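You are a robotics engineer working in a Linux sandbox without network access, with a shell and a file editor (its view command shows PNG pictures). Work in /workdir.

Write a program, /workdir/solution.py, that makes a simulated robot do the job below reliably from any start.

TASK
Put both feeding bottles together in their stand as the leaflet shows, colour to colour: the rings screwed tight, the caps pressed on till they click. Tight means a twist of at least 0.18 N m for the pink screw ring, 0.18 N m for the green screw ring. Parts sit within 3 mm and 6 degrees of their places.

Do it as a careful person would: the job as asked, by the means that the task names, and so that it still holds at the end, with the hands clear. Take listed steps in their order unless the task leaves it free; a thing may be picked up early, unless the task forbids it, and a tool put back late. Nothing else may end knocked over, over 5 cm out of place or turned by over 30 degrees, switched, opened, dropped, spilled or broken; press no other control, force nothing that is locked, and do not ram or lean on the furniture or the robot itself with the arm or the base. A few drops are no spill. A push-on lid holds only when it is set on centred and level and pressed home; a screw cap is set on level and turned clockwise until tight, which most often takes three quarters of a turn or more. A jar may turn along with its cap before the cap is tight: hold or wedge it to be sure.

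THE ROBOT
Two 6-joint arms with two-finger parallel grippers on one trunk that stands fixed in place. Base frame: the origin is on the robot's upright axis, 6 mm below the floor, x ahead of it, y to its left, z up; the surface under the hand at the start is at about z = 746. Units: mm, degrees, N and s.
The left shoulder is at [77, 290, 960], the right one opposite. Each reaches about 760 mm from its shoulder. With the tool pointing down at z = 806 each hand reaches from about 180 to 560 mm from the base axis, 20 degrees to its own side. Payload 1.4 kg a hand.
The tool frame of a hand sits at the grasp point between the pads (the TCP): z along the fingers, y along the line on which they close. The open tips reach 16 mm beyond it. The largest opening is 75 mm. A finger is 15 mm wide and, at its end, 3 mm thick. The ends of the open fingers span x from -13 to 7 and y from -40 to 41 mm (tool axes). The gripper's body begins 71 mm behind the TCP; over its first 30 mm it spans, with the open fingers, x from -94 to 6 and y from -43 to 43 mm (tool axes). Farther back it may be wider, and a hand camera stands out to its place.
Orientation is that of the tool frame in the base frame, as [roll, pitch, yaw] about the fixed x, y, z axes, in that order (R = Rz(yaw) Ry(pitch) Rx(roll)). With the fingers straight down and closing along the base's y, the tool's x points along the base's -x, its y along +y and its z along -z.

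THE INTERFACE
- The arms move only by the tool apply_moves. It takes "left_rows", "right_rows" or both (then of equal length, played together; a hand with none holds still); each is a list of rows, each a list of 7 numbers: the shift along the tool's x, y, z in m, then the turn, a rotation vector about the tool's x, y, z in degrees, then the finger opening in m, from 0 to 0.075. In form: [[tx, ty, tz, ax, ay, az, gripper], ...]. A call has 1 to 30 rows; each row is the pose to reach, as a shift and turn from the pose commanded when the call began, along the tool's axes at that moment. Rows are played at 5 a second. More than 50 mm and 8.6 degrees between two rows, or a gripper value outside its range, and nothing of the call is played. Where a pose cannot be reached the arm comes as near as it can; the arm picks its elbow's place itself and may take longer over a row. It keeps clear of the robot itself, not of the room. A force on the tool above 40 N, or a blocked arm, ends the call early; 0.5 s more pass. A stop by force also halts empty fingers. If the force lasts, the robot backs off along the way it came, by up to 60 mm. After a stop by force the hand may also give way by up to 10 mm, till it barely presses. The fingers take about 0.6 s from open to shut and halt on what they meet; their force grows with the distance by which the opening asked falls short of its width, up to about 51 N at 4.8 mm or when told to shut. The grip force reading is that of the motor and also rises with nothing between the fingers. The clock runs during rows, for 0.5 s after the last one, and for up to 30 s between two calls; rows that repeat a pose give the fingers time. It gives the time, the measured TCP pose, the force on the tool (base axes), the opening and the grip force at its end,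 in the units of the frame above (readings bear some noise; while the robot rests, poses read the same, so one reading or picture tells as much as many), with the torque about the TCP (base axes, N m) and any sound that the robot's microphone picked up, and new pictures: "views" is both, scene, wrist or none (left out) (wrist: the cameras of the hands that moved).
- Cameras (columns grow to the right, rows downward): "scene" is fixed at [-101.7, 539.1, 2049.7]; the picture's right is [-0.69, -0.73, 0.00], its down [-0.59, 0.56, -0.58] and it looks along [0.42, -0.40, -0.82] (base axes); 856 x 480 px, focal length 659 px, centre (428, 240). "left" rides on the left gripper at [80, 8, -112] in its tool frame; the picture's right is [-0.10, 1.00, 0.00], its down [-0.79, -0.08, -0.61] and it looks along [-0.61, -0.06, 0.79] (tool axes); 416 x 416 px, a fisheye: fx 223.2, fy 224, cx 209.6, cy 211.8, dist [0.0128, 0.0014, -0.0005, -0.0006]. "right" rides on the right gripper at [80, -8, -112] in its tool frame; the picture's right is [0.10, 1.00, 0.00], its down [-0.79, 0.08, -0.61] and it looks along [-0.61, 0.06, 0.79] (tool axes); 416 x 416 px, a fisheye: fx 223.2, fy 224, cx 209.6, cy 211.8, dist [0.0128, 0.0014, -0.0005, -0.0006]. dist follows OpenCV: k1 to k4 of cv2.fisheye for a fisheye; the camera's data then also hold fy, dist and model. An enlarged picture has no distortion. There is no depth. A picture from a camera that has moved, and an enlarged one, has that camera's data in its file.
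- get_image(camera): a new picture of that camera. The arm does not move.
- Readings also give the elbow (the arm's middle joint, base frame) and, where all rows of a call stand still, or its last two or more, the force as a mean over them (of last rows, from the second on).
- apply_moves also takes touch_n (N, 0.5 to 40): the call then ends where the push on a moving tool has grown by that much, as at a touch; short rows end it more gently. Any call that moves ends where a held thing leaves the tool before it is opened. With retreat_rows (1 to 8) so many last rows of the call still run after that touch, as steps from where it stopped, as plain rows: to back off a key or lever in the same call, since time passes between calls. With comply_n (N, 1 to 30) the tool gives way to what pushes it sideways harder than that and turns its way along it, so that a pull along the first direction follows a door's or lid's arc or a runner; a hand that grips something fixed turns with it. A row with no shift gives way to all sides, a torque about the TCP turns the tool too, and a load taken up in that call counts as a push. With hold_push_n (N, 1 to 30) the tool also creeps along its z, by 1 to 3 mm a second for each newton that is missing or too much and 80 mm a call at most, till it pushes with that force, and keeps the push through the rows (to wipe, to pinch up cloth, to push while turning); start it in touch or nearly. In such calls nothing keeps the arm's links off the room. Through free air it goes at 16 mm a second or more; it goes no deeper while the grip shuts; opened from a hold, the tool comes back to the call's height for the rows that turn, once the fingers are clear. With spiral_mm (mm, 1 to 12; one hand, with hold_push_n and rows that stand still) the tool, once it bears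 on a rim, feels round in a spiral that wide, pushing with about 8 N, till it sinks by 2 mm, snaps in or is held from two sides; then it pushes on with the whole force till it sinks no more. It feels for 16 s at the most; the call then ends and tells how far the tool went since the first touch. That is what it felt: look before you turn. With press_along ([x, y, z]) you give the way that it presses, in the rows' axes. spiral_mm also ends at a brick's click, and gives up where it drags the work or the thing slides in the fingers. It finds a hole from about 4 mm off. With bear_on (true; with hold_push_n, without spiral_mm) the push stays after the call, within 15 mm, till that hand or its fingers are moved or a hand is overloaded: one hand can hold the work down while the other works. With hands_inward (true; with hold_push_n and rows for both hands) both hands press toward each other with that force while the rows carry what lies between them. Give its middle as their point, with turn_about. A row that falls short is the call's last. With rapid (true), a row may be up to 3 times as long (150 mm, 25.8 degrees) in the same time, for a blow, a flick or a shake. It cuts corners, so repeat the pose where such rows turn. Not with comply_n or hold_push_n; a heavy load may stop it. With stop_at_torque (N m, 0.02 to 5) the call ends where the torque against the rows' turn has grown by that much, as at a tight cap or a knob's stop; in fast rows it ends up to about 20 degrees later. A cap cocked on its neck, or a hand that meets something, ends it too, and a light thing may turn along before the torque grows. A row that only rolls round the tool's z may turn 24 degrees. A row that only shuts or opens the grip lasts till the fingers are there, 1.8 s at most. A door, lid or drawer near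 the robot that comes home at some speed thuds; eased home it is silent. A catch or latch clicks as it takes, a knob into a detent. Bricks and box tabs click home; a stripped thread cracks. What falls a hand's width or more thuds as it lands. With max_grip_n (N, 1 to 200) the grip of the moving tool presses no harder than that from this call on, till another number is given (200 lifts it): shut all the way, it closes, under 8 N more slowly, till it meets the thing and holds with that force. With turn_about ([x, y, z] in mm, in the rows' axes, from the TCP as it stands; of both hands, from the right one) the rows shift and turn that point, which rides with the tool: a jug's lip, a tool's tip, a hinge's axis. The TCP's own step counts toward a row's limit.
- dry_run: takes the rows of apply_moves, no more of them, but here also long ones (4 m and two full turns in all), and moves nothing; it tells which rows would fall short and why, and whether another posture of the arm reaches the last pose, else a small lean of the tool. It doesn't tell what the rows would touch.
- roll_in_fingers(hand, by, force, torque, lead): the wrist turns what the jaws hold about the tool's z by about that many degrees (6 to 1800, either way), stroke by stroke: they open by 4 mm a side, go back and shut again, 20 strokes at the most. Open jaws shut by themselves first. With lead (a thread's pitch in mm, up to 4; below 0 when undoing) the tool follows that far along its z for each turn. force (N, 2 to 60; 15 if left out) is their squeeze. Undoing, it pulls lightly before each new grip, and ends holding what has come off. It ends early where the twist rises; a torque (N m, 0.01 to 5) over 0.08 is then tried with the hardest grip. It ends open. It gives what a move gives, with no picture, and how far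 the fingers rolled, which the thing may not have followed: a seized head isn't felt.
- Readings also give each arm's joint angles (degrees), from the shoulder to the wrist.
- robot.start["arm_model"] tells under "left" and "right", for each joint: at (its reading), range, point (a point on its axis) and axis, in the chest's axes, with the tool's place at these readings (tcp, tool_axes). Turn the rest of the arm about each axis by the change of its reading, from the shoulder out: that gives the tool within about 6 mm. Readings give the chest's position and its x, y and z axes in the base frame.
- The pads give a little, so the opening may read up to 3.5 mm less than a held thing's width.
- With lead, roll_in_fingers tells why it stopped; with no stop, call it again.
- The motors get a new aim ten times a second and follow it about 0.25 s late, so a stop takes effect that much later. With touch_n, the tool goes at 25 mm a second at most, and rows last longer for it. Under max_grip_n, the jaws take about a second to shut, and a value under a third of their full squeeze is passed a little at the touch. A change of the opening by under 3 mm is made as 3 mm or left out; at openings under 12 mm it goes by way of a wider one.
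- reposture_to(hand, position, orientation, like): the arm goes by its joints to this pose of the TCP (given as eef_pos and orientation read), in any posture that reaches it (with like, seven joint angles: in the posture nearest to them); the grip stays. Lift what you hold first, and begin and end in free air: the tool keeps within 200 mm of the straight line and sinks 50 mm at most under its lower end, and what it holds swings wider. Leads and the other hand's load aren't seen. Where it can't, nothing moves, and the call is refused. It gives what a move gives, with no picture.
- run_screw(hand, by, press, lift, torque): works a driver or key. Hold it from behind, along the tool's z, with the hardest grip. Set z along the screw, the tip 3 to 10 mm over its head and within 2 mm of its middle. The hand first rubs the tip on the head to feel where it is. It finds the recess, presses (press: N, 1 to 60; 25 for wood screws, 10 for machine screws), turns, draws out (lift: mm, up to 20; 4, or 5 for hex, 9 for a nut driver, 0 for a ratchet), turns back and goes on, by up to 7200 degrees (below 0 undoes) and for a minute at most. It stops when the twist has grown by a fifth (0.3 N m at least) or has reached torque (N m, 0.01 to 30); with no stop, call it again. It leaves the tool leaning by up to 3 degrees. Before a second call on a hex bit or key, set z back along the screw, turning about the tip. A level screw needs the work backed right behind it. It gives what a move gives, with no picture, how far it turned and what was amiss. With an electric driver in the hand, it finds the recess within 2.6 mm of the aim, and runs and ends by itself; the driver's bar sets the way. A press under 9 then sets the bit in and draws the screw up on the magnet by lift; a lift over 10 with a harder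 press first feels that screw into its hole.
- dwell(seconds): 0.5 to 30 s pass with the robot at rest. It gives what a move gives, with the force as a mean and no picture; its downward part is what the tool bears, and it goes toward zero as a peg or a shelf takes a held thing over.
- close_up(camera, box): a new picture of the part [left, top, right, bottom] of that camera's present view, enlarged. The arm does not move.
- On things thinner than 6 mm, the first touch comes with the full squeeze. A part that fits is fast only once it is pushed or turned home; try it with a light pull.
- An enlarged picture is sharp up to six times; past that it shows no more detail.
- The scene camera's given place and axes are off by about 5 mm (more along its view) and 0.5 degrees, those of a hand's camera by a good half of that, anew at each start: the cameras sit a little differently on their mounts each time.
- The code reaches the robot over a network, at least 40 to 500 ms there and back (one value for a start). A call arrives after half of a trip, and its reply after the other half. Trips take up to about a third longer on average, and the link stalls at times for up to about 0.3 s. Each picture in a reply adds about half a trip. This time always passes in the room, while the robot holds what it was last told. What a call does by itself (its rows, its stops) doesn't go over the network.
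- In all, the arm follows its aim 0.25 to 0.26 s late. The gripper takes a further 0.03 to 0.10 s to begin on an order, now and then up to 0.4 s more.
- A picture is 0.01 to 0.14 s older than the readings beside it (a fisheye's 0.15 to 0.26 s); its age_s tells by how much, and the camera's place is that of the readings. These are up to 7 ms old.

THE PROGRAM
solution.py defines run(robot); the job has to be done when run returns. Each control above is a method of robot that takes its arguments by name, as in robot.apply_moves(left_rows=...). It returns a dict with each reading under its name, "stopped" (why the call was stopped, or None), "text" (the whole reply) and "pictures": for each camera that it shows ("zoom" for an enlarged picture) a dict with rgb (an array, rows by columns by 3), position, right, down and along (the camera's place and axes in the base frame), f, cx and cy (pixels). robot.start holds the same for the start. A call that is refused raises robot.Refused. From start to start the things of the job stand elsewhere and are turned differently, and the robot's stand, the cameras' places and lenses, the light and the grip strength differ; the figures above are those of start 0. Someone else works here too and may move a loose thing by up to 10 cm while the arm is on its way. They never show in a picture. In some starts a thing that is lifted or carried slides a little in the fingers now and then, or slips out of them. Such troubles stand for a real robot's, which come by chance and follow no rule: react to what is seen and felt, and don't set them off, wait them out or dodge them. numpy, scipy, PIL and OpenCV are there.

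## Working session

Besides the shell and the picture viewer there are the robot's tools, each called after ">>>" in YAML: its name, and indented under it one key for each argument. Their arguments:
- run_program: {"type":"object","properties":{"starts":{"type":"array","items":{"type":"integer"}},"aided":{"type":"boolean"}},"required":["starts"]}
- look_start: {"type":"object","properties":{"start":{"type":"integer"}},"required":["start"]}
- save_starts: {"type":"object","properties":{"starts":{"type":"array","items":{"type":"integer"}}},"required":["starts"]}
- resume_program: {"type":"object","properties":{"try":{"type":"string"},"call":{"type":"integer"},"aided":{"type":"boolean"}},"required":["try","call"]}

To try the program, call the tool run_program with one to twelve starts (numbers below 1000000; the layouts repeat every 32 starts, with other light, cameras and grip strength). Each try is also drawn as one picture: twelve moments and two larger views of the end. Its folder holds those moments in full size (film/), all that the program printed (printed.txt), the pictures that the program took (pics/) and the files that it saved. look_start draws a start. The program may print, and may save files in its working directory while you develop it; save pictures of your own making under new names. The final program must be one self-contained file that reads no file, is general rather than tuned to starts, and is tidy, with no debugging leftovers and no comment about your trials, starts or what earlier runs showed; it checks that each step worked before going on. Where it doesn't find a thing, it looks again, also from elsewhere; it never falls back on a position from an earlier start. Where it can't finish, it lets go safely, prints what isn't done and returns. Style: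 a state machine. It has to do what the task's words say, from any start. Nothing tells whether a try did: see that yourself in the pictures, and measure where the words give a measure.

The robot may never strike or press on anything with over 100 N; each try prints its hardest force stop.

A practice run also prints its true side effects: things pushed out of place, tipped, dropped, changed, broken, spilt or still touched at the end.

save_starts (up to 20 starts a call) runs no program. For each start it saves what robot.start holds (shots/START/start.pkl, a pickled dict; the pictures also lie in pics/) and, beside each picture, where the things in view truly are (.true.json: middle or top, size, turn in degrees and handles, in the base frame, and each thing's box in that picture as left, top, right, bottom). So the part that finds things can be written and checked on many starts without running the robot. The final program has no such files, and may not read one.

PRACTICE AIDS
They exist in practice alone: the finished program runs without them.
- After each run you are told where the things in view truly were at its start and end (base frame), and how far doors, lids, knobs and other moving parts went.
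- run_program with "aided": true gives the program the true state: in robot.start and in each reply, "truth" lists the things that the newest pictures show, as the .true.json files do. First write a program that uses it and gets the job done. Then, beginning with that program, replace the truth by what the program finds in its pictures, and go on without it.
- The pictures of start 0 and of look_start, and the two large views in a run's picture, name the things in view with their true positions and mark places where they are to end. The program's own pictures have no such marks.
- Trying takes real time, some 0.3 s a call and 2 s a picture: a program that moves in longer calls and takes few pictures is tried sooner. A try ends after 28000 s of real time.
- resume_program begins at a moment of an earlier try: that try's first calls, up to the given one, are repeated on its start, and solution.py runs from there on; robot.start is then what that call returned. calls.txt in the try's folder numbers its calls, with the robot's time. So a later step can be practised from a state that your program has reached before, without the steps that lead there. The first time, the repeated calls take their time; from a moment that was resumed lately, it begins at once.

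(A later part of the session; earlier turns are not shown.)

```bash
cd /workdir && cat src/30_vision.py src/40_kinematics.py
```

```text
# ---------------------------------------------------------------- pictures

# Each colour is a stretch in the plane (log R/G, log B/G), measured from the colour of the table.
COLOURS = {
    "table": ((-0.03, 0.04), (0.02, -0.04)),
    "grey": ((0.08, -0.14), (0.17, -0.27)),
    "pink": ((0.34, -0.11), (1.50, 0.42)),
    "green": ((-0.16, -0.48), (-1.30, -1.20)),
    "blue": ((-0.25, 0.10), (-1.30, 0.70)),
    "amber": ((0.27, -0.62), (0.52, -1.50)),
    "wood": ((0.27, -0.43), (0.60, -0.88)),
}
TINT_RANGE, TINT_CELLS = 1.6, 256
import collections; TRACES = collections.deque(maxlen=1)  # DEBUG


def colour_tables():
    """For each colour, how surely a tint belongs to it."""
    axis = np.linspace(-TINT_RANGE, TINT_RANGE, TINT_CELLS)
    grid = np.stack(np.meshgrid(axis, axis, indexing="ij"), axis=-1)
    weights = {}
    for name, ends in COLOURS.items():
        start, way = np.array(ends[0]), np.subtract(ends[1], ends[0])
        share = np.clip((grid - start) @ way / (way @ way), 0, 1)
        weights[name] = np.exp(-norm(grid - start - share[..., None] * way, axis=-1) / 0.025)
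    total = sum(weights.values())
    weights["amber"] += weights["wood"] / 2  # where it gleams, amber is as pale as wood
    return {name: np.float32(weight / total) for name, weight in weights.items()}


COLOUR_TABLES = colour_tables()


def tints_of(rgb):
    logs = np.log(cv2.GaussianBlur(np.float32(rgb), (0, 0), 0.7) + 6)
    return np.dstack([logs[..., 0] - logs[..., 1], logs[..., 2] - logs[..., 1]])


def commonest_tint(rgb, pixels):
    tints = sample(tints_of(rgb), pixels)
    alike = norm(tints[:, None] - tints, axis=2) < 0.06
    return np.median(tints[alike[np.argmax(alike.sum(axis=1))]], axis=0)


def sample(image, pixels):
    flat = np.float32(pixels.reshape(pixels.shape[0], -1, 2))
    values = cv2.remap(image, flat, None, cv2.INTER_LINEAR, borderMode=cv2.BORDER_REPLICATE)
    return values.reshape(pixels.shape[:-1] + image.shape[2:])


class Picture:
    """A picture with its lens and the pose of its camera (x right, y down, z along the view)."""

    def __init__(self, shot, place, table_tint):
        self.rgb = np.float32(shot["rgb"])
        self.focal = np.array([shot["f"], shot.get("fy", shot["f"])])
        self.centre = np.array([shot["cx"], shot["cy"]]) - 0.5
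        self.fisheye = shot.get("dist")
        self.place, self.table_tint = place, table_tint
        self._colours = {}

    @cached_property
    def _cells(self):
        scaled = (tints_of(self.rgb) - self.table_tint + TINT_RANGE) / (2 * TINT_RANGE) * (TINT_CELLS - 1)
        return np.clip(scaled + 0.5, 0, TINT_CELLS - 1).astype(int)

    def colour(self, name):
        """How surely each pixel has that colour."""
        if name not in self._colours:
            self._colours[name] = COLOUR_TABLES[name][self._cells[..., 0], self._cells[..., 1]]
        return self._colours[name]

    def _bend(self, angle):
        k1, k2, k3, k4 = self.fisheye
        square = np.minimum(angle * angle, 2.5)
        return 1 + square * (k1 + square * (k2 + square * (k3 + square * k4)))

    def project(self, points):
        local = (points - self.place[:3, 3]) @ self.place[:3, :3]
        if self.fisheye is None:
            return local[..., :2] / np.maximum(local[..., 2:], 5.0) * self.focal + self.centre
        off_axis = np.hypot(local[..., :1], local[..., 1:2]) + 1e-9
        angle = np.arctan2(off_axis, local[..., 2:])
        return local[..., :2] * (angle * self._bend(angle) / off_axis) * self.focal + self.centre

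    def rays(self, pixels):
        flat = (pixels - self.centre) / self.focal
        radius = norm(flat, axis=-1, keepdims=True) + 1e-9
        angle = np.arctan(radius) if self.fisheye is None else radius / self._bend(radius / self._bend(radius))
        return np.concatenate([flat / radius * np.sin(angle), np.cos(angle)], axis=-1) @ self.place[:3, :3].T

    def on_level(self, pixels, height):
        """Where the rays through these pixels meet a level plane."""
        rays = self.rays(pixels)
        return self.place[:3, 3] + rays * (height - self.place[2, 3]) / np.minimum(rays[..., 2:], -1e-3)

    def scale(self, point):
        """Pixels per mm near a point."""
        local = (point - self.place[:3, 3]) @ self.place[:3, :3]
        return self.focal[0] / max(local[2] if self.fisheye is None else norm(local), 20)

    def shows(self, pixels):
        """Which pixels lie in the picture."""
        inside = ((pixels > 3) & (pixels < np.array(self.rgb.shape[1::-1]) - 4)).all(axis=-1)
        if self.fisheye is not None:
            inside &= norm((pixels - self.centre) / self.focal, axis=-1) < 1.06
        return inside

    def cover(self, pieces):
        """A mask of the pixels that these convex pieces cover."""
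        mask = np.zeros(self.rgb.shape[:2], np.uint8)
        if ((pieces - self.place[:3, 3]) @ self.place[:3, 2]).min() > 5:
            for piece in np.int32(np.clip(self.project(pieces), -8000, 8000) * 4):
                cv2.fillConvexPoly(mask, cv2.convexHull(piece), 1, shift=2)
        return mask


# ---------------------------------------------------------------- fitting a shape to a picture

# What an edge counts for that shows, but not by the part's colour.
UNCOLOURED = 0.7


@dataclass
class Fit:
    """A pose found in a picture.

    The weight is the inverse covariance of a step that nudges it. Of the coloured outline, the share
    seen was in view and the share support was found; detail also counts the edges without a colour,
    and filled is the share that has the right colour just inside it.
    """
    pose: np.ndarray
    weight: np.ndarray
    support: float = 0.0
    detail: float = 0.0
    seen: float = 0.0
    filled: float = 0.0

    @property
    def good(self):
        return self.support > 0.62 and self.seen > 0.15

    @property
    def likely(self):
        """Whether the thing seems to be there, even if its pose is not sure."""
        return self.support + self.filled / 5 > 0.55 and self.seen > 0.15

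    @property
    def merit(self):
        return (0.8 * self.support + 0.2 * self.detail) * min(1, self.seen + 0.3)


def trace(picture, frame, edges):
    """Points of an outline in the room and in the picture, with its normals in the picture."""
    points = apply(frame, edges.points)
    pixels = picture.project(points)
    along = picture.project(points + 0.1 * edges.tangents @ frame[:3, :3].T) - pixels
    outward = picture.project(points + 0.1 * edges.outward @ frame[:3, :3].T) - pixels
    normals = unit(along[:, ::-1] * [1, -1])
    return points, pixels, normals * np.where((normals * outward).sum(axis=1) < 0, -1, 1)[:, None]


def best_slide(picture, pixels, normals, colours, reach, stride):
    """The shift in the picture that lays an outline best on the borders of its colours."""
    steps = np.arange(-np.ceil(reach / stride), np.ceil(reach / stride) + 1) * stride
    slides = np.stack(np.meshgrid(steps, steps), axis=-1).reshape(-1, 2)
    score = np.zeros(len(slides))
    for name in set(colours) - {"any"}:
        chosen = colours == name
        share = cv2.GaussianBlur(picture.colour(name), (0, 0), stride / 2)
        spots, across = pixels[chosen][:, None] + slides, stride * normals[chosen][:, None]
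        score += np.maximum(sample(share, spots - across) - sample(share, spots + across), 0).sum(axis=0)
    return slides[np.argmax(score * (1 - 0.25 * (norm(slides, axis=1) / reach) ** 2))]


def find_edges(picture, pixels, normals, colours, reach):
    """How far along its normal each edge truly lies, and how surely it was found there."""
    offsets, found = np.zeros(len(pixels)), np.zeros(len(pixels), bool)
    stride = max(1.0, reach / 10)
    steps = np.arange(-np.ceil(reach / stride) - 3, np.ceil(reach / stride) + 4) * stride
    for name in set(colours) - {"any"}:
        chosen = colours == name
        share = sample(picture.colour(name), pixels[chosen][:, None] + normals[chosen][:, None] * steps[:, None])
        means = (share[:, :-2] + share[:, 1:-1] + share[:, 2:]) / 3
        fall = means[:, :-4] - means[:, 4:]
        best = np.argmax(fall * np.exp(-0.3 * (steps[3:-3] / reach) ** 2), axis=1)
        offsets[chosen], found[chosen] = steps[3:-3][best], fall[np.arange(len(best)), best] > 0.4
    if reach < 4:
        offsets *= found
        steps = np.arange(-5, 5.1, 0.5)
        values = sample(picture.rgb, pixels[:, None] + normals[:, None] * (offsets[:, None] + steps)[..., None])
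        slopes = gaussian_filter1d(values, 1.5, axis=1, order=1)
        hues = slopes - np.where(colours == "any", 0, 0.6)[:, None, None] * slopes.mean(axis=2, keepdims=True)
        strength = norm(hues, axis=2)
        best = 5 + np.argmax(strength[:, 5:-5], axis=1)
        before, peak, after = (strength[np.arange(len(best)), best + k] for k in (-1, 0, 1))
        offsets += steps[best] + np.clip(0.25 * (before - after) / (before - 2 * peak + after - 1e-9), -0.5, 0.5)
        found = (peak >= np.maximum(before, after)) * np.where(found, peak > 1, UNCOLOURED * (peak > 3))
    return offsets, found


def edge_slopes(picture, frame, points, pixels, normals):
    """How each edge moves along its normal when the pose is nudged."""
    moves = np.stack([((picture.project(points + 0.05 * axis) - pixels) * normals).sum(axis=1) / 0.05 for axis in (X, Y, Z)], axis=1)
    return np.c_[moves, np.radians(np.cross(points - frame[:3, 3], moves))]


def fit_shape(picture, shape, colour, guess, doubt, hidden, blends):
    """Fits a shape near a guessed pose with that covariance.

    hidden(points) tells which points can't be seen, and blends(points) which show against the shape's own colour.
    """
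    middle = apply(guess, shape.middle)
    scale = picture.scale(middle)

    def visible_edges(frame):
        edges = shape.outline(apply(inverse(frame), picture.place[:3, 3]), colour, max(1.0, 2.0 / scale))
        points = apply(frame, edges.points)
        shown, coloured = picture.shows(picture.project(points)) & ~hidden(points), (edges.colours != "any").sum()
        edges.colours = np.where(blends(points), "any", edges.colours)
        return edges.part(shown), (shown & (edges.colours != "any")).sum() / max(coloured, 1)

    frame = guess
    edges, seen = visible_edges(frame)
    if len(edges.points) < 10:
        return Fit(guess, np.zeros((6, 6)))
    few = edges.part(slice(None, None, len(edges.points) // 80 + 1))
    points, pixels, normals = trace(picture, frame, few)
    slopes = edge_slopes(picture, frame, points, pixels, normals)
    reach = 2.8 * np.sqrt((slopes @ doubt * slopes).sum(axis=1).max())
    stride = max(2.0, 2.5 * scale, reach / 16)
    if reach > 3 * stride:
        slide = best_slide(picture, pixels, normals, few.colours, reach, stride)
        moves = (picture.project(middle + np.eye(3)) - picture.project(middle)).T @ lever(middle - guess[:3, 3])[:3]
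        frame = nudged(guess, doubt @ moves.T @ np.linalg.solve(moves @ doubt @ moves.T + np.eye(2), slide))
        reach = 3 * stride
    reaches = [3.0, 3.0, 3.0]
    while reaches[0] < 0.8 * reach:
        reaches.insert(0, reaches[0] * 1.6)
    prior = np.diag(1 / np.r_[np.ones(6), 0.15, 0.4] ** 2)
    prior[:6, :6] = np.linalg.inv(doubt)
    for count, reach in enumerate(reaches):
        if count == len(reaches) - 2:
            edges, seen = visible_edges(frame)
        plain = edges.colours == "any"
        if (~plain).sum() < 10:
            return Fit(guess, np.zeros((6, 6)))
        points, pixels, normals = trace(picture, frame, edges)
        offsets, found = find_edges(picture, pixels, normals, edges.colours, reach)
        slopes = np.c_[edge_slopes(picture, frame, points, pixels, normals), ~plain, plain]
        noise = max(reach / 3 - 0.5, 0.5) * np.sqrt(max(1, len(pixels) / 80)) * np.where(plain, 2, 1)
        step = np.zeros(8)
        for tolerance in (reach / 2, reach / 4, reach / 5):
            weights = found / (1 + ((offsets - slopes @ step) / tolerance) ** 2) ** 2 / noise ** 2
            weight = slopes.T @ (weights[:, None] * slopes)
            step = np.linalg.solve(weight + prior, slopes.T @ (weights * offsets) + prior @ np.r_[step_between(frame, guess), 0, 0])
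        frame = nudged(frame, step)
    agree = found * (abs(offsets - slopes @ step) < max(0.9, 0.45 * scale))
    weight = weight[:6, :6] - weight[:6, 6:] @ np.linalg.solve((weight + prior)[6:, 6:], weight[6:, :6])
    TRACES.append((picture, pixels, agree))  # DEBUG
    inside = pixels - max(2, 1.5 * scale) * normals
    filled = sum(sample(picture.colour(name), inside[edges.colours == name]).sum() for name in set(edges.colours[~plain]))
    support = min(agree[~plain].mean(), 2 * (agree[~plain] == 1).mean())
    return Fit(frame, weight, support, (agree > 0).mean(), seen, filled / (~plain).sum())


# ---------------------------------------------------------------- the build of an arm

SIDES = {"left": 1, "right": -1}
JOINT_AXES = np.array([Z, Y, Y, Y, X, Z])
JOINT_PLACES = shift(np.array([(0, 0, 0), (20, 0, 0), (0, 0, 264), (245, 0, 60), (0, 0, -74), (0, 0, 0)]))
TOOL = spin(Y, 180) @ shift((44, 0, 166.3))
LOWEST = np.array([-140, -84, -71, -172, -85, -116])
HIGHEST = np.array([140, 115, 82, -4, 85, 116])
LEAST_BEND = 9.2
LINK_MASSES = ((1, 1.4, (0, 0, 132)), (2, 1.0, (122, 0, 30)), (3, 0.45, (0, 0, 0)), (4, 0.4, (0, 0, 0)), (5, 0.8, (-9, 0, -56)))
WIDE_OPEN, FINGERTIP = 75.0, 16
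PAD = np.array([-1.0, 0, 7])
SHELF = box((-90, 170), (-440, 440), (790, 858))

# Balls (x, y, z, radius) that fill a finger from its inner face, the rest of the hand, and links of the arm.
FINGER_BALLS = np.array([(x, r, z, r + slack) for x, z, r, slack in (
    (-4, 14, 2, 0), (5, 10.5, 2, 0), (-10, 8, 2, 0), (-2, 5, 2.5, 0), (4.5, 2, 2.5, 0), (-16, -1, 3, 0), (-6, -3, 3, 0),
    (3.5, -8, 3.5, 0), (-24, -10, 3.5, 0), (-11, -12, 4, 0), (2, -19, 5, 1), (-34, -22, 6, 1), (-17, -23, 6, 1),
    (0, -32, 8, 1), (-48, -34, 9, 1), (-24, -36, 9, 1), (-4, -50, 12, 2), (-28, -52, 12, 2), (-50, -52, 12, 2),
    (-68, -49, 12, 2), (-85, -54, 12, 2))])
ON_FINGERS = 2 * len(FINGER_BALLS)  # so many of the balls of a hand, which come first, are those of its fingers
CAMERA_BALLS = np.vstack([[0, 0, 0, 15], np.c_[apply(spin(Y, -37.6), box(*[(-11, 11)] * 3).corners), np.full(8, 5)]]) + [85, 8, -119, 0]
HAND_BALLS = np.vstack([
    [(x, y, -81, 24) for x in (-12, -44, -76) for y in (-26, 0, 26)],
    [(x, y, z, 11) for x in (1, -86) for y in (-39, 39) for z in (-68, -93)],
    [(-44, 0, z, 35) for z in (-115, -145, -175)],
    [(x, 4, -116, 10) for x in (0, 20, 40, 60)],
    CAMERA_BALLS])
LINK_BALLS = {1: np.array([(0, 0, z, 52) for z in (0, 66, 132, 198, 264)]),
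              2: np.array([(x, 0, 60, 46) for x in (0, 50, 100, 150, 200, 245)]),
              3: np.array([(30, 0, -35, 40), (46, 0, -88, 38)])}


def link_frames(angles):
    """The frames after each joint, from the shoulder, for one set of joint angles or many."""
    turns = (place @ spin(axis, angle) for place, axis, angle in zip(JOINT_PLACES, JOINT_AXES, np.moveaxis(angles, -1, 0)))
    return list(itertools.accumulate(turns, np.matmul))


def tool_frame(angles):
    return link_frames(angles)[-1] @ TOOL


def joint_angles(tools):
    """The joint angles for tool poses. Toward a pose beyond its reach, the arm is stretched as far as it may."""
    wrist = tools @ inverse(TOOL)
    bearing = heading(wrist[..., :3, 3])
    wrist = spin(Z, -bearing) @ wrist
    pitch = np.arctan2(wrist[..., 0, 2], wrist[..., 2, 2])
    out, up = wrist[..., 0, 3] - 20 + 74 * np.sin(pitch), wrist[..., 2, 3] + 74 * np.cos(pitch)
    upper, fore = 264, np.hypot(245, 60)
    bend = np.arccos(np.clip((out ** 2 + up ** 2 - upper ** 2 - fore ** 2) / (2 * upper * fore), -1, np.cos(np.radians(LEAST_BEND))))
    shoulder = np.arctan2(out, up) - np.arctan2(fore * np.sin(bend), upper + fore * np.cos(bend))
    elbow = bend - np.arctan2(245, 60)
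    lean, roll = np.arcsin(np.clip(-wrist[..., 1, 2], -1, 1)), np.arctan2(wrist[..., 1, 0], wrist[..., 1, 1])
    return np.degrees(np.stack([np.radians(bearing), shoulder, elbow, pitch - shoulder - elbow, lean, roll], axis=-1))


def jacobian(angles):
    """The step of the tool for one degree of each joint."""
    frames = np.array(link_frames(angles))
    axes = np.einsum("jab,jb->ja", frames[:, :3, :3], JOINT_AXES)
    return np.c_[np.radians(np.cross(axes, (frames[-1] @ TOOL)[:3, 3] - frames[:, :3, 3])), axes].T


def joint_torques(angles, wrench):
    """The joint torques (N m) with which the tool exerts a force and a torque."""
    return jacobian(angles).T @ np.r_[np.degrees(wrench[:3]) / 1000, wrench[3:]]


def weight_torques(angles):
    """The torque of the arm's own weight on each joint (N m)."""
    frames = np.array(link_frames(angles))
    axes = np.einsum("jab,jb->ja", frames[:, :3, :3], JOINT_AXES)
    return sum((np.arange(6) <= link) * np.cross(axes, apply(frames[link], place) - frames[:, :3, 3])[:, 2] * -0.00981 * mass
               for link, mass, place in LINK_MASSES)


def hand_balls(side, opening):
    finger = FINGER_BALLS + [0, opening / 2, 0, 0]
    return np.vstack([finger, finger * [1, -1, 1, 1], HAND_BALLS * [1, side, 1, 1]])


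class ArmModel:
    """Where an arm and its camera truly are. Its errors are learnt from the pictures."""
    OFFSETS, SAG, PLAY, MOUNT, BASE = (slice(6 * i, 6 * i + 6) for i in range(5))
    BACKLASH = np.array([0.15, 0.08, 0.01, 0.05, 0.11, 0.08])
    PLAY_SIZE = np.array([0.06, 0.07, 0.07, 0.14, 0.14, 0.12])
    # In this posture the readings give the tool's true position, whatever the joints' errors are.
    ZEROED = np.array([-3.3, 29.5, -22.1, -7.4, 0, -1.7])

    def __init__(self, name):
        self.name, self.side = name, SIDES[name]
        self.shoulder = shift((60, 300 * self.side, 960))
        self.zeroed = self.ZEROED * [self.side, 1, 1, 1, 1, self.side]
        self.zeroed_torques = weight_torques(self.zeroed)
        self.errors = np.r_[0, 0, -0.6, 1.5, 0, 0, 0, 0.05, 0.12, 0.55, 1.0, 0, np.zeros(12),
                            -0.6, 0.5 * self.side, 0.2, 0.2 * self.side, 0.15 * self.side - 0.65, 0]
        self.readings, self.torques, self.ways = self.zeroed, self.zeroed_torques, np.zeros(6)
        self.opening = WIDE_OPEN
        self.load, self.hold = None, np.eye(4)
        self.nudge(0)

    def first_doubt(self):
        doubt = doubt_of((0.5, 0.6, 0.8, 3.5, 1.8, 2.5), (0, 0.03, 0.1, 0.25, 0.45, 0), self.PLAY_SIZE,
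                         (2.2, 2.2, 2.2, 0.25, 0.25, 0.25), (0.8, 0.8, 1.0, 0.15, 0.15, 0))
        view = np.array([-0.61, 0, 0.79, 0, 0, 0])
        doubt[self.MOUNT, self.MOUNT] += 25 * np.outer(view, view)
        return doubt

    def _true(self, errors):
        """The true frame of the shoulder, and the true joint angles, with these errors."""
        base = nudged(self.shoulder, errors[self.BASE] * [0, 0, 0, 1, 1, 1])
        zeroed = self.zeroed + errors[self.OFFSETS] + errors[self.SAG] * self.zeroed_torques
        base[:3, 3] += errors[self.BASE][:3] + (self.shoulder @ tool_frame(self.zeroed) - base @ tool_frame(zeroed))[:3, 3]
        return base, (self.readings + errors[self.OFFSETS] + errors[self.SAG] * self.torques + errors[self.PLAY]
                      - self.BACKLASH * self.ways)

    def nudge(self, step):
        self.errors = self.errors + step
        self.base, self.angles = self._true(self.errors)
        self.tool = self.base @ tool_frame(self.angles)
        if self.load:
            self.load.move(self.tool @ self.hold)

    def camera(self, mount, change=0):
        """The true pose of a camera that is said to sit at mount on the tool."""
        base, angles = self._true(self.errors + change)
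        return base @ tool_frame(angles) @ nudged(mount, (self.errors + change)[self.MOUNT])

    def camera_slopes(self, mount):
        """The step of the camera for each of the errors."""
        camera = self.camera(mount)
        return np.array([step_between(camera, self.camera(mount, change)) for change in 0.01 * np.eye(len(self.errors))]).T / 0.01

    def angles_for(self, tools):
        return joint_angles(inverse(self.base) @ tools)

    def readings_for(self, angles):
        readings = angles - self.errors[self.OFFSETS] - self.errors[self.PLAY] + self.BACKLASH * self.ways
        return readings - self.errors[self.SAG] * weight_torques(readings)

    def leeway(self, angles):
        """How far each joint is from its limits, both truly and as it is read."""
        offsets = self.errors[self.OFFSETS]
        return np.minimum(angles - np.maximum(offsets, 0) - LOWEST, HIGHEST - angles + np.minimum(offsets, 0))

    def balls(self, angles, opening):
        """Centres and radii of balls that fill the arm."""
        frames = link_frames(angles)
        groups = [(frames[-1] @ TOOL, hand_balls(self.side, opening))] + [(frames[i], balls) for i, balls in LINK_BALLS.items()]
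        return (np.concatenate([apply(self.base @ frame, balls[:, :3]) for frame, balls in groups], axis=-2),
                np.concatenate([balls[:, 3] for _, balls in groups]))

    @staticmethod
    def own_gap(centres, radii):
        """The room between the camera and the long links of its arm, given the arm's balls."""
        count = len(hand_balls(1, 0))
        camera, links = count - len(CAMERA_BALLS), slice(count, -len(LINK_BALLS[3]))
        return (norm(centres[:, links] - centres[:, [camera]], axis=2) - radii[links]).min(axis=1) - 35
```

```bash
cd /workdir && cat src/50_arm.py src/55_parts.py src/60_world.py
```

```text
# ---------------------------------------------------------------- moving an arm

class Trouble(Exception):
    """A step did not work as planned."""


class Arm(ArmModel):
    """Moves a soft arm with friction: each joint is commanded ahead of where it is to be."""
    # How far each joint trails its command (degrees): by dry friction, and by friction and droop for each N m of weight.
    DRY_FRICTION = np.array([0.43, 0.37, 0.6, 1.17, 0.98, 0.82])
    LOAD_FRICTION = np.array([0, 0.128, 0.066, 0.15, 0.6, 0])
    DROOP = np.array([0, 0.026, 0.04, 0.2, 0.2, 0])
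    STIFFNESS = np.radians([80, 80, 80, 10, 10, 10])
    SWEEP = np.array([7.0, 7.0, 6.0, 4.5, 4.0, 3.5])
    ERROR_WEIGHTS = np.array([1, 1, 0.45, 0.5, 0.5, 0.3])
    STICTION = np.array([[0.08, 0.35, 0.1, 0.3, 0.08, 0.05], [0.07, 0.05, -0.15, 0, 0.1, 0.05]])

    def __init__(self, name, body):
        super().__init__(name)
        self.body = body
        self.stiction = self.STICTION.copy()
        self.read(body.robot.start)
        self.command, self.gap, self.in_step = self.readings, WIDE_OPEN, True
        self.width, self.way_out = 0.0, None

    def read(self, reply):
        joints = reply[f"{self.name}_joint angles"]
        readings = np.array([-self.side * joints[0], joints[1], joints[3] - 90, joints[4] - 90,
                             self.side * (joints[5] - 90), self.side * joints[6]])
        rotation = Rotation.from_euler("xyz", reply[f"{self.name}_orientation"], degrees=True).as_matrix()
        miss = step_between(self.shoulder @ tool_frame(readings), pose(rotation, reply[f"{self.name}_eef_pos"]))
        slopes = jacobian(readings)
        readings = readings + np.linalg.solve(slopes.T @ slopes + 2 * np.eye(6), slopes.T @ miss)
        self.ways = np.clip(self.ways + (readings - self.readings) / 0.12, -1, 1)
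        self.readings, self.torques, self.reply = readings, weight_torques(readings), reply
        self.opening = reply[f"{self.name}_grip_width"]
        self.wrench = np.r_[reply[f"{self.name}_wrist_force"], reply[f"{self.name}_torque"]]
        self.nudge(0)

    def play(self, commands, rest=1, **options):
        """Plays joint commands as rows, in as many calls as it takes."""
        steps = []
        for start, end in itertools.pairwise([self.command, *np.clip(commands, LOWEST, HIGHEST)]):
            step = step_between(tool_frame(start), tool_frame(end))
            steps.extend(np.linspace(start, end, int(max(norm(step[:3]) / 45, norm(step[3:]) / 8)) + 2)[1:])
        steps += steps[-1:] * rest
        while steps:
            moves = inverse(tool_frame(self.command)) @ tool_frame(np.array(steps[:30]))
            rows = [np.r_[move[:3, 3] / 1000, turn_of(move), self.gap / 1000].tolist() for move in moves]
            rows = list(itertools.takewhile(lambda row: norm(row[3:6]) < 165, rows))
            reply = self.body.call("apply_moves", **{f"{self.name}_rows": rows}, **options)
            self.command, steps = steps[len(rows) - 1], steps[len(rows):]
            if reply["stopped"]:
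                for arm in self.body.arms:
                    arm.command = arm.readings
                raise Trouble(reply["stopped"])
            if "out of reach" in reply["text"]:
                self.command, self.in_step = self.readings, False
                raise Trouble(f"the {self.name} arm fell short")

    def get_in_step(self):
        """Makes the commanded pose known again after rows that fell short."""
        if not self.in_step:
            try:
                self.body.call("reposture_to", hand=self.name, position=self.reply[f"{self.name}_eef_pos"],
                               orientation=self.reply[f"{self.name}_orientation"], like=self.reply[f"{self.name}_joint angles"])
            except Trouble:
                return
            self.command, self.in_step = self.readings, True

    def lag(self, readings):
        """How far ahead each joint has to be commanded to bear its weight, and how much more to get it moving."""
        torques = weight_torques(readings)
        return -self.DROOP * torques, self.DRY_FRICTION + self.LOAD_FRICTION * abs(torques)

    def follow(self, path, push=0.0, **options):
        """Goes through true joint angles, one set a row, while the tool pushes down with that force."""
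        ways, commands = np.zeros(6), []
        for start, end in itertools.pairwise([self.readings] + [self.readings_for(angles) for angles in path]):
            ways += np.minimum(abs(end - start) / 0.1, 1) * (np.sign(end - start) - ways)
            droop, friction = self.lag(end)
            pushing = joint_torques(end + self.errors[self.OFFSETS], np.r_[-push * Z, 0, 0, 0]) / self.STIFFNESS
            commands.append(end + droop + ways * friction + pushing)
        self.play(commands, **options)

    def travel(self, waypoints, pace=30):
        """Goes by way of sets of true joint angles, gently at both ends."""
        points, self.stiction = np.array([self.angles, *waypoints]), (self.stiction + self.STICTION) / 2
        lengths = np.r_[0, np.cumsum(norm(np.diff(points, axis=0) * self.SWEEP, axis=1))]
        count = int(lengths[-1] / pace) + 3
        gone = np.cumsum(np.minimum(np.minimum(np.arange(count), np.arange(count)[::-1]) + 0.7, 3))
        self.follow(np.array([np.interp(gone / gone[-1] * lengths[-1], lengths, joint) for joint in points.T]).T, rest=2)

    def line(self, *targets, pace=12):
        """Takes the tool straight from pose to pose, by about pace mm a row."""
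        path = []
        for start, end in itertools.pairwise([self.tool, *targets]):
            step = step_between(start, end)
            count = int(max(norm(step[:3]) / pace, norm(step[3:]) / 4)) + 2
            path += [nudged(start, step * share) for share in np.linspace(0, 1, count)[1:]]
        self.follow(self.angles_for(np.array(path)), rest=2)

    def settle(self, target, tolerance=1.0, point=np.zeros(3), tries=10):
        """Jogs the joints that help most till the tool, judged at a point in its frame, is at the target."""
        goal, joints, misses = self.angles_for(target), np.arange(6), []
        for _ in range(tries):
            slopes = self.ERROR_WEIGHTS[:, None] * (lever(self.tool[:3, :3] @ point) @ jacobian(self.angles))
            error, effects = slopes @ (goal - self.angles), (slopes ** 2).sum(axis=0)
            misses.append(norm(error))
            if misses[-1] < tolerance or (len(misses) > 4 and np.ptp(misses[-4:]) < 0.1 * misses[-1]):
                return
            jogs, before, (droop, friction) = [], self.readings, self.lag(self.readings)
            for chosen in list(itertools.product((0, 1), repeat=6))[1:]:
                used = slopes * chosen
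                jog = np.linalg.solve(used.T @ used + np.diag(0.02 * effects), used.T @ error)
                jogs.append((norm(used @ jog - error) ** 2 + effects * chosen @ (0.02 * jog ** 2 + (0.05 * friction) ** 2), jog))
            jog = min(jogs, key=lambda option: option[0])[1]
            ways, rising = np.sign(jog), np.int32(jog > 0)
            calm = before + droop + jog + 0.3 * ways * friction
            peak = before + droop + jog + ways * (friction + self.stiction[rising, joints])
            self.play([calm, peak, peak, calm], rest=0)
            learnt = self.stiction[rising, joints] + 0.7 * ways * (jog - self.readings + before)
            self.stiction[rising, joints] = np.clip(learnt, -0.7 * friction, friction)
            tolerance *= 1.06

    def relax(self):
        """Stops pushing on whatever the tool touches."""
        for _ in range(3):
            droop, friction = self.lag(self.readings)
            if np.any(abs(self.command - self.readings - droop) > 0.7 * friction):
                self.play(np.linspace(self.command, self.readings + droop, 3)[1:], rest=0)

    def shut(self, force):
        self.gap = 0.0
        self.play([self.command], max_grip_n=force)
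        self.width = self.opening

    def holds(self):
        """Whether the fingers are still about as far apart as when they shut on something."""
        return self.gap == 0 and self.opening > max(0.5 * self.width, 3)

    def take(self, thing):
        """Makes a thing the load; the pads have centred it and brought its axis into their plane."""
        hold = inverse(self.tool) @ thing.pose
        axis = unit(hold[:3, 2] * [1, 0, 1])
        origin = apply(about(PAD, swing(hold[:3, 2], axis)), hold[:3, 3])
        self.load, self.hold = thing, pose(np.c_[np.cross(Y, axis), Y, axis], origin * [1, 0, 1])
        thing.become(HELD)
        self.nudge(0)

    def open(self, gap):
        self.relax()
        self.gap, self.load = gap, None
        self.play([self.command], rest=0)

    def back_out(self):
        """Goes back the way it came to something."""
        way_out, self.way_out = self.way_out, None
        if way_out is not None:
            self.line(way_out)


class Body:
    """The robot with its two arms."""

    def __init__(self, robot):
        self.robot = robot
        self.arms = [Arm(name, self) for name in SIDES]
        self.sounds = []

    def call(self, control, **arguments):
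        try:
            reply = getattr(self.robot, control)(**arguments)
        except self.robot.Refused as refusal:
            raise Trouble(f"{control} was refused: {refusal}") from refusal
        if "left_eef_pos" in reply:
            for arm in self.arms:
                arm.read(reply)
        self.sounds += [line for line in reply["text"].splitlines() if line.startswith("heard")]
        return reply


# ---------------------------------------------------------------- how the parts are handled

@dataclass
class Part:
    """How a kind of part is held and put on its support, which is the stand or a bottle (mm and N)."""
    colour: str      # None where it has the colour of its bottle
    seat: float      # height of its underside over that of its support once it is in place
    holds: tuple     # heights on its axis where the pads may take it, the best first
    opening: float   # of the fingers, before and after they hold it
    squeeze: float   # grip force
    hover: float     # height over its seat at which it is clear of its support
    entry: float     # height over its seat at which it would strike its support unless it is lined up well
    release: float   # height over its seat to which it is lowered
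    bears: bool      # whether it then bears on its support, or has still to sink into place
    leeway: tuple    # how far aside, how high and how tilted it may be seen and still count as seated
    guide: float = 0  # height on its axis of what has to enter its support
    squashes: tuple = (1,)  # shares of its width to which the fingers may narrow it


# In the order of the leaflet.
PARTS = {
    "bottle": Part(None, seat=8, holds=(86, 45), opening=75, squeeze=30,
                   hover=52, entry=29, release=0, bears=True, leeway=(12, 8, 7)),
    "tube": Part("blue", seat=28, holds=(101, 66), opening=64, squeeze=20,
                 hover=116, entry=18, release=8, bears=False, leeway=(4, 3.5, 8), guide=90),
    "teat": Part("amber", seat=132, holds=(16,), opening=58, squeeze=6,
                 hover=38, entry=9, release=4, bears=False, leeway=(3.5, 2.5, 6), squashes=(0.7, 0.78, 0.86, 0.94)),
    "ring": Part(None, seat=113.3, holds=(12.5, 16), opening=75, squeeze=30,
                 hover=74, entry=21.5, release=5.5, bears=True, leeway=(4, 9, 7)),
    "cap": Part(None, seat=130, holds=(19,), opening=75, squeeze=14,
                hover=58, entry=7, release=3, bears=True, leeway=(3.5, 5, 6), squashes=(0.93, 0.97, 1)),
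}


# ---------------------------------------------------------------- what is known of the table

LOST, LOOSE, HELD, SEATED = "lost", "loose", "held", "seated"


@dataclass(eq=False)
class Thing:
    """Something on the table. A part that is seated on a bottle is a rider, and the bottle is its carrier."""
    kind: str
    colour: str
    pose: np.ndarray = None
    state: str = LOST
    carrier: "Thing" = None
    riders: list = field(default_factory=list)
    proud: float = 0.0    # how far it stands over its seat
    turned: float = 0.0   # how far it has been screwed
    fast: bool = False    # screwed tight or clicked on

    def __str__(self):
        return f"{self.colour} {self.kind}"

    @property
    def shape(self):
        return SHAPES[self.kind]

    @property
    def part(self):
        return PARTS[self.kind]

    @property
    def middle(self):
        return apply(self.pose, self.shape.middle)

    @property
    def family(self):
        return [self, *self.riders]

    @property
    def slopes(self):
        """How it moves with the errors that the belief keeps."""
        owner = self.carrier or self
        return {owner: lever(self.pose[:3, 3] - owner.pose[:3, 3])}

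    def comes_next_on(self, bottle):
        return list(PARTS)[len(bottle.family):][:1] == [self.kind] and self.colour in (bottle.colour, self.part.colour)

    def seat_on(self, support):
        hole = StandShape.HOLES[self.colour] if support.kind == "stand" else 0
        return support.pose @ shift(hole + self.part.seat * Z)

    def sits_on(self, support):
        off = inverse(self.seat_on(support)) @ self.pose
        aside, above, tilt = self.part.leeway
        return norm(apply(off, self.part.holds[0] * Z)[:2]) < aside and -5 < off[2, 3] < above and angle_between(off[:3, 2], Z) < tilt

    def move(self, frame):
        self.pose = frame
        for rider in self.riders:
            rider.pose = rider.seat_on(self) @ shift(rider.proud * Z)

    def nudge(self, step):
        if self.state == LOOSE:
            self.move(nudged(self.pose, step))

    def mount(self, bottle):
        self.proud = (inverse(self.seat_on(bottle)) @ self.pose)[2, 3]
        self.state, self.carrier = SEATED, bottle
        bottle.riders.append(self)
        bottle.move(bottle.pose)

    def become(self, state):
        if self.carrier:
            self.carrier.riders.remove(self)
        self.state, self.carrier = state, None


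@dataclass(eq=False)
class Table:
    height: float = 742.0

    def nudge(self, step):
        self.height += step[0]


class Belief:
    """A Kalman filter over the errors of members that can be nudged: arms, table and things."""

    def __init__(self, doubts):
        ends = np.cumsum([len(doubt) for doubt in doubts.values()])
        self.slots = {member: slice(end - len(doubt), end) for (member, doubt), end in zip(doubts.items(), ends)}
        self.doubt = np.zeros((ends[-1], ends[-1]))
        for member, doubt in doubts.items():
            self.loosen(member, doubt)

    def _spread_out(self, slopes):
        matrix = np.zeros((6, len(self.doubt)))
        for member, part in slopes.items():
            matrix[:, self.slots[member]] = part
        return matrix

    def doubt_about(self, slopes):
        """The covariance of a step that depends on the members' errors with these slopes."""
        matrix = self._spread_out(slopes)
        return matrix @ self.doubt @ matrix.T

    def loosen(self, member, doubt, kept=1.0):
        """Keeps that share of a member's errors and adds new ones."""
        slot, kept = self.slots[member], np.broadcast_to(kept, len(doubt))
        self.doubt[slot] *= kept[:, None]
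        self.doubt[:, slot] *= kept
        self.doubt[slot, slot] += doubt

    def restart(self, thing, slopes, doubt):
        """From now on a thing's error is that of other members, with some of its own."""
        change = np.eye(len(self.doubt))
        change[self.slots[thing]] = self._spread_out(slopes)
        self.doubt = change @ self.doubt @ change.T
        self.loosen(thing, doubt)

    def correct(self, slopes, miss, weight):
        """Takes in a measured step; one that surprises counts for less."""
        matrix, expected = self._spread_out(slopes), self.doubt_about(slopes)
        weight = weight / max(1, surprise_of(miss, weight, expected) / 10) ** 2
        gain = self.doubt @ matrix.T @ np.linalg.solve(np.eye(6) + weight @ expected, weight)
        self.doubt -= gain @ matrix @ self.doubt
        self.doubt = (self.doubt + self.doubt.T) / 2
        for member, slot in self.slots.items():
            member.nudge(gain[slot] @ miss)


class World:
    """The arms, the table and the things on it."""
    RISE = np.eye(6)[:, 2:3]
    AMPLE = 45.0
    # Fingertips have to go near the table, so their room over it counts so many times.
    FINGERTIP_LICENCE = 5

    def __init__(self, arms):
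        self.arms, self.table = arms, Table()
        self.leaflet, self.stand, self.block = Thing("leaflet", "grey"), Thing("stand", "wood"), Thing("block", "grey")
        self.parts = [Thing(kind, part.colour or colour) for kind, part in PARTS.items() for colour in StandShape.HOLES]
        self.things = [self.leaflet, self.stand, self.block, *self.parts]
        self.bottles, self.foreseen = self.parts[:2], []
        self.belief = Belief({**{arm: arm.first_doubt() for arm in arms}, self.table: doubt_of(9),
                              **{thing: np.eye(6) for thing in self.things}})

    def other(self, arm):
        return next(other for other in self.arms if other is not arm)

    def lost(self):
        """The things of the job whose place is not known."""
        return [thing for thing in [self.stand, *self.parts] if thing.state == LOST]

    def places_for(self, thing):
        """The supports that are ready for a thing."""
        if thing.kind == "bottle":
            return [self.stand] if self.stand.state == LOOSE else []
        return [bottle for bottle in self.bottles if self.stands(bottle) and thing.comes_next_on(bottle)]

    def stands(self, bottle):
        """Whether a bottle is in its hole."""
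        return bottle.state == self.stand.state == LOOSE and bottle.sits_on(self.stand)

    def in_a_bottle(self, point):
        return any(bottle.state != LOST and bottle.shape.distance(apply(inverse(bottle.pose), point)) < 0 for bottle in self.bottles)

    def note_seated(self):
        for thing, bottle in itertools.product(self.parts, self.bottles):
            if thing.state == bottle.state == LOOSE and thing.comes_next_on(bottle) and thing.sits_on(bottle):
                thing.mount(bottle)

    def open_steps(self):
        """The kinds of part, with their bottles, that are not done yet, in the order of the leaflet."""
        def done(kind, bottle):
            if kind == "bottle":
                return self.stands(bottle)
            return any(rider.kind == kind and (rider.fast or kind not in ("ring", "cap")) for rider in bottle.riders)

        return [(kind, bottle) for kind in PARTS for bottle in self.bottles if not done(kind, bottle)]

    def floor(self, thing, frame):
        """The height of what a thing at a pose can rest on: the table, or for a bottle the bottom of a hole."""
        in_stand = (thing.kind == "bottle" and self.stand.pose is not None
                    and self.stand.shape.distance(apply(inverse(self.stand.pose), frame[:3, 3] + 10 * Z)) < 0)
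        return self.table.height + in_stand * PARTS["bottle"].seat

    def lay(self, thing, frame, tilt):
        """Notes that a thing rests on its floor at that tilt, about at a pose."""
        spot = np.r_[apply(frame, thing.shape.middle)[:2], self.floor(thing, frame)]
        thing.become(LOOSE)
        thing.move(shift(spot) @ resting(thing.shape, tilt, bearing_of(frame, tilt)))
        thing.turned, thing.fast = 0.0, False
        slack = 0.6 if tilt % 180 or thing is self.leaflet else 0.1
        turning = 20 if tilt % 180 or thing not in self.parts else 0.1
        self.belief.restart(thing, {self.table: self.RISE}, doubt_of(60, 60, 0.2 + slack, slack, slack, turning))

    def put(self, thing, frame):
        """Notes that a thing is about at a pose, whether it rests on its floor or is propped up there."""
        if apply(frame, thing.shape.corners)[:, 2].min() < self.floor(thing, frame) + 5:
            for tilt in thing.shape.rests:
                if abs(angle_between(frame[:3, 2], Z) - tilt) < 4:
                    return self.lay(thing, frame, tilt)
        thing.become(LOOSE)
        thing.move(frame)
        self.belief.restart(thing, {self.table: self.RISE}, doubt_of(8, 8, 8, 0.5, 0.5, 0.1))

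    def stir(self, thing):
        """Notes that a thing may have slid or rolled a little."""
        upright = thing in self.parts and thing.pose[2, 2] > 0.9
        self.belief.loosen(thing, doubt_of(2.5, 2.5, 0, 0, 0, 0 if upright else 2))

    def solids(self, ignored=()):
        """Shapes and poses of all that is in the way; a lost thing counts where it was last seen."""
        return [(SHELF, np.eye(4))] + [(t.shape, t.pose) for t in self.things + self.foreseen if t.pose is not None and t not in ignored]

    def room(self, points, ignored=()):
        """How far each point is from the nearest solid."""
        return np.min([shape.distance(apply(inverse(frame), points)) for shape, frame in self.solids(ignored)], axis=0)

    def gaps(self, arm, angles, opening, ignored=(), laden=False):
        """The room between an arm and each obstacle (columns), for many sets of joint angles (rows)."""
        centres, radii = arm.balls(angles, opening)
        heights = (centres[..., 2] - radii - self.table.height) * np.where(radii < 4, self.FINGERTIP_LICENCE, 1)
        gaps = [heights.min(axis=1), arm.own_gap(centres, radii)]
        if laden:
            skin = np.vstack([apply(inverse(arm.tool) @ thing.pose, thing.shape.skin) for thing in arm.load.family])
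            skin, ignored = apply(arm.base @ tool_frame(angles), skin), [*ignored, *arm.load.family]
            centres, radii = np.concatenate([centres, skin], axis=1), np.r_[radii, np.ones(skin.shape[1])]
            gaps.append(skin[..., 2].min(axis=1) - self.table.height)

        def gap_to(corners, distance):
            reach = radii[:, None] + self.AMPLE
            rows, columns = np.nonzero(((centres + reach > corners.min(axis=0)) & (centres - reach < corners.max(axis=0))).all(axis=2))
            gap = np.full(len(centres), self.AMPLE)
            if len(rows):
                np.minimum.at(gap, rows, distance(centres[rows, columns]) - radii[columns])
            return gap

        for shape, frame in self.solids(ignored):
            gaps.append(gap_to(apply(frame, shape.corners), lambda points: shape.distance(apply(inverse(frame), points))))
        other = self.other(arm)
        if other not in ignored:
            others, sizes = other.balls(other.angles, other.opening)
            gaps.append(gap_to(np.vstack([others - 60, others + 60]), lambda points: (cdist(points, others) - sizes).min(axis=1) - 5))
        return np.stack(gaps, axis=1)

    def hidden(self, eye, points, ignored=()):
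        """Which points the arms or other things hide from the point eye."""
        ways, lengths = unit(eye - points), norm(eye - points, axis=1)
        hidden = np.zeros(len(points), bool)
        for arm in self.arms:
            centres, radii = arm.balls(arm.angles, arm.opening)
            along = ways @ centres.T - (ways * points).sum(axis=1)[:, None]
            passed = cdist(points, centres, "sqeuclidean") - along ** 2 < (radii + 2) ** 2
            hidden |= (passed & (along > -2) & (along < lengths[:, None] - 25)).any(axis=1)
        steps = np.r_[1.5:40:1.5, 40:700:8]
        for shape, frame in self.solids([*ignored, *(thing for thing in self.things if thing.state == LOST)]):
            near = norm(np.cross(apply(frame, shape.middle) - points, ways), axis=1) < shape.size + 3
            gone = np.minimum(steps, lengths[near, None])
            gaps = shape.distance(apply(inverse(frame), points[near, None] + gone[..., None] * ways[near, None]))
            hidden[near] |= (gaps < np.minimum(0.12 * gone, 3)).any(axis=1)
        return hidden
```

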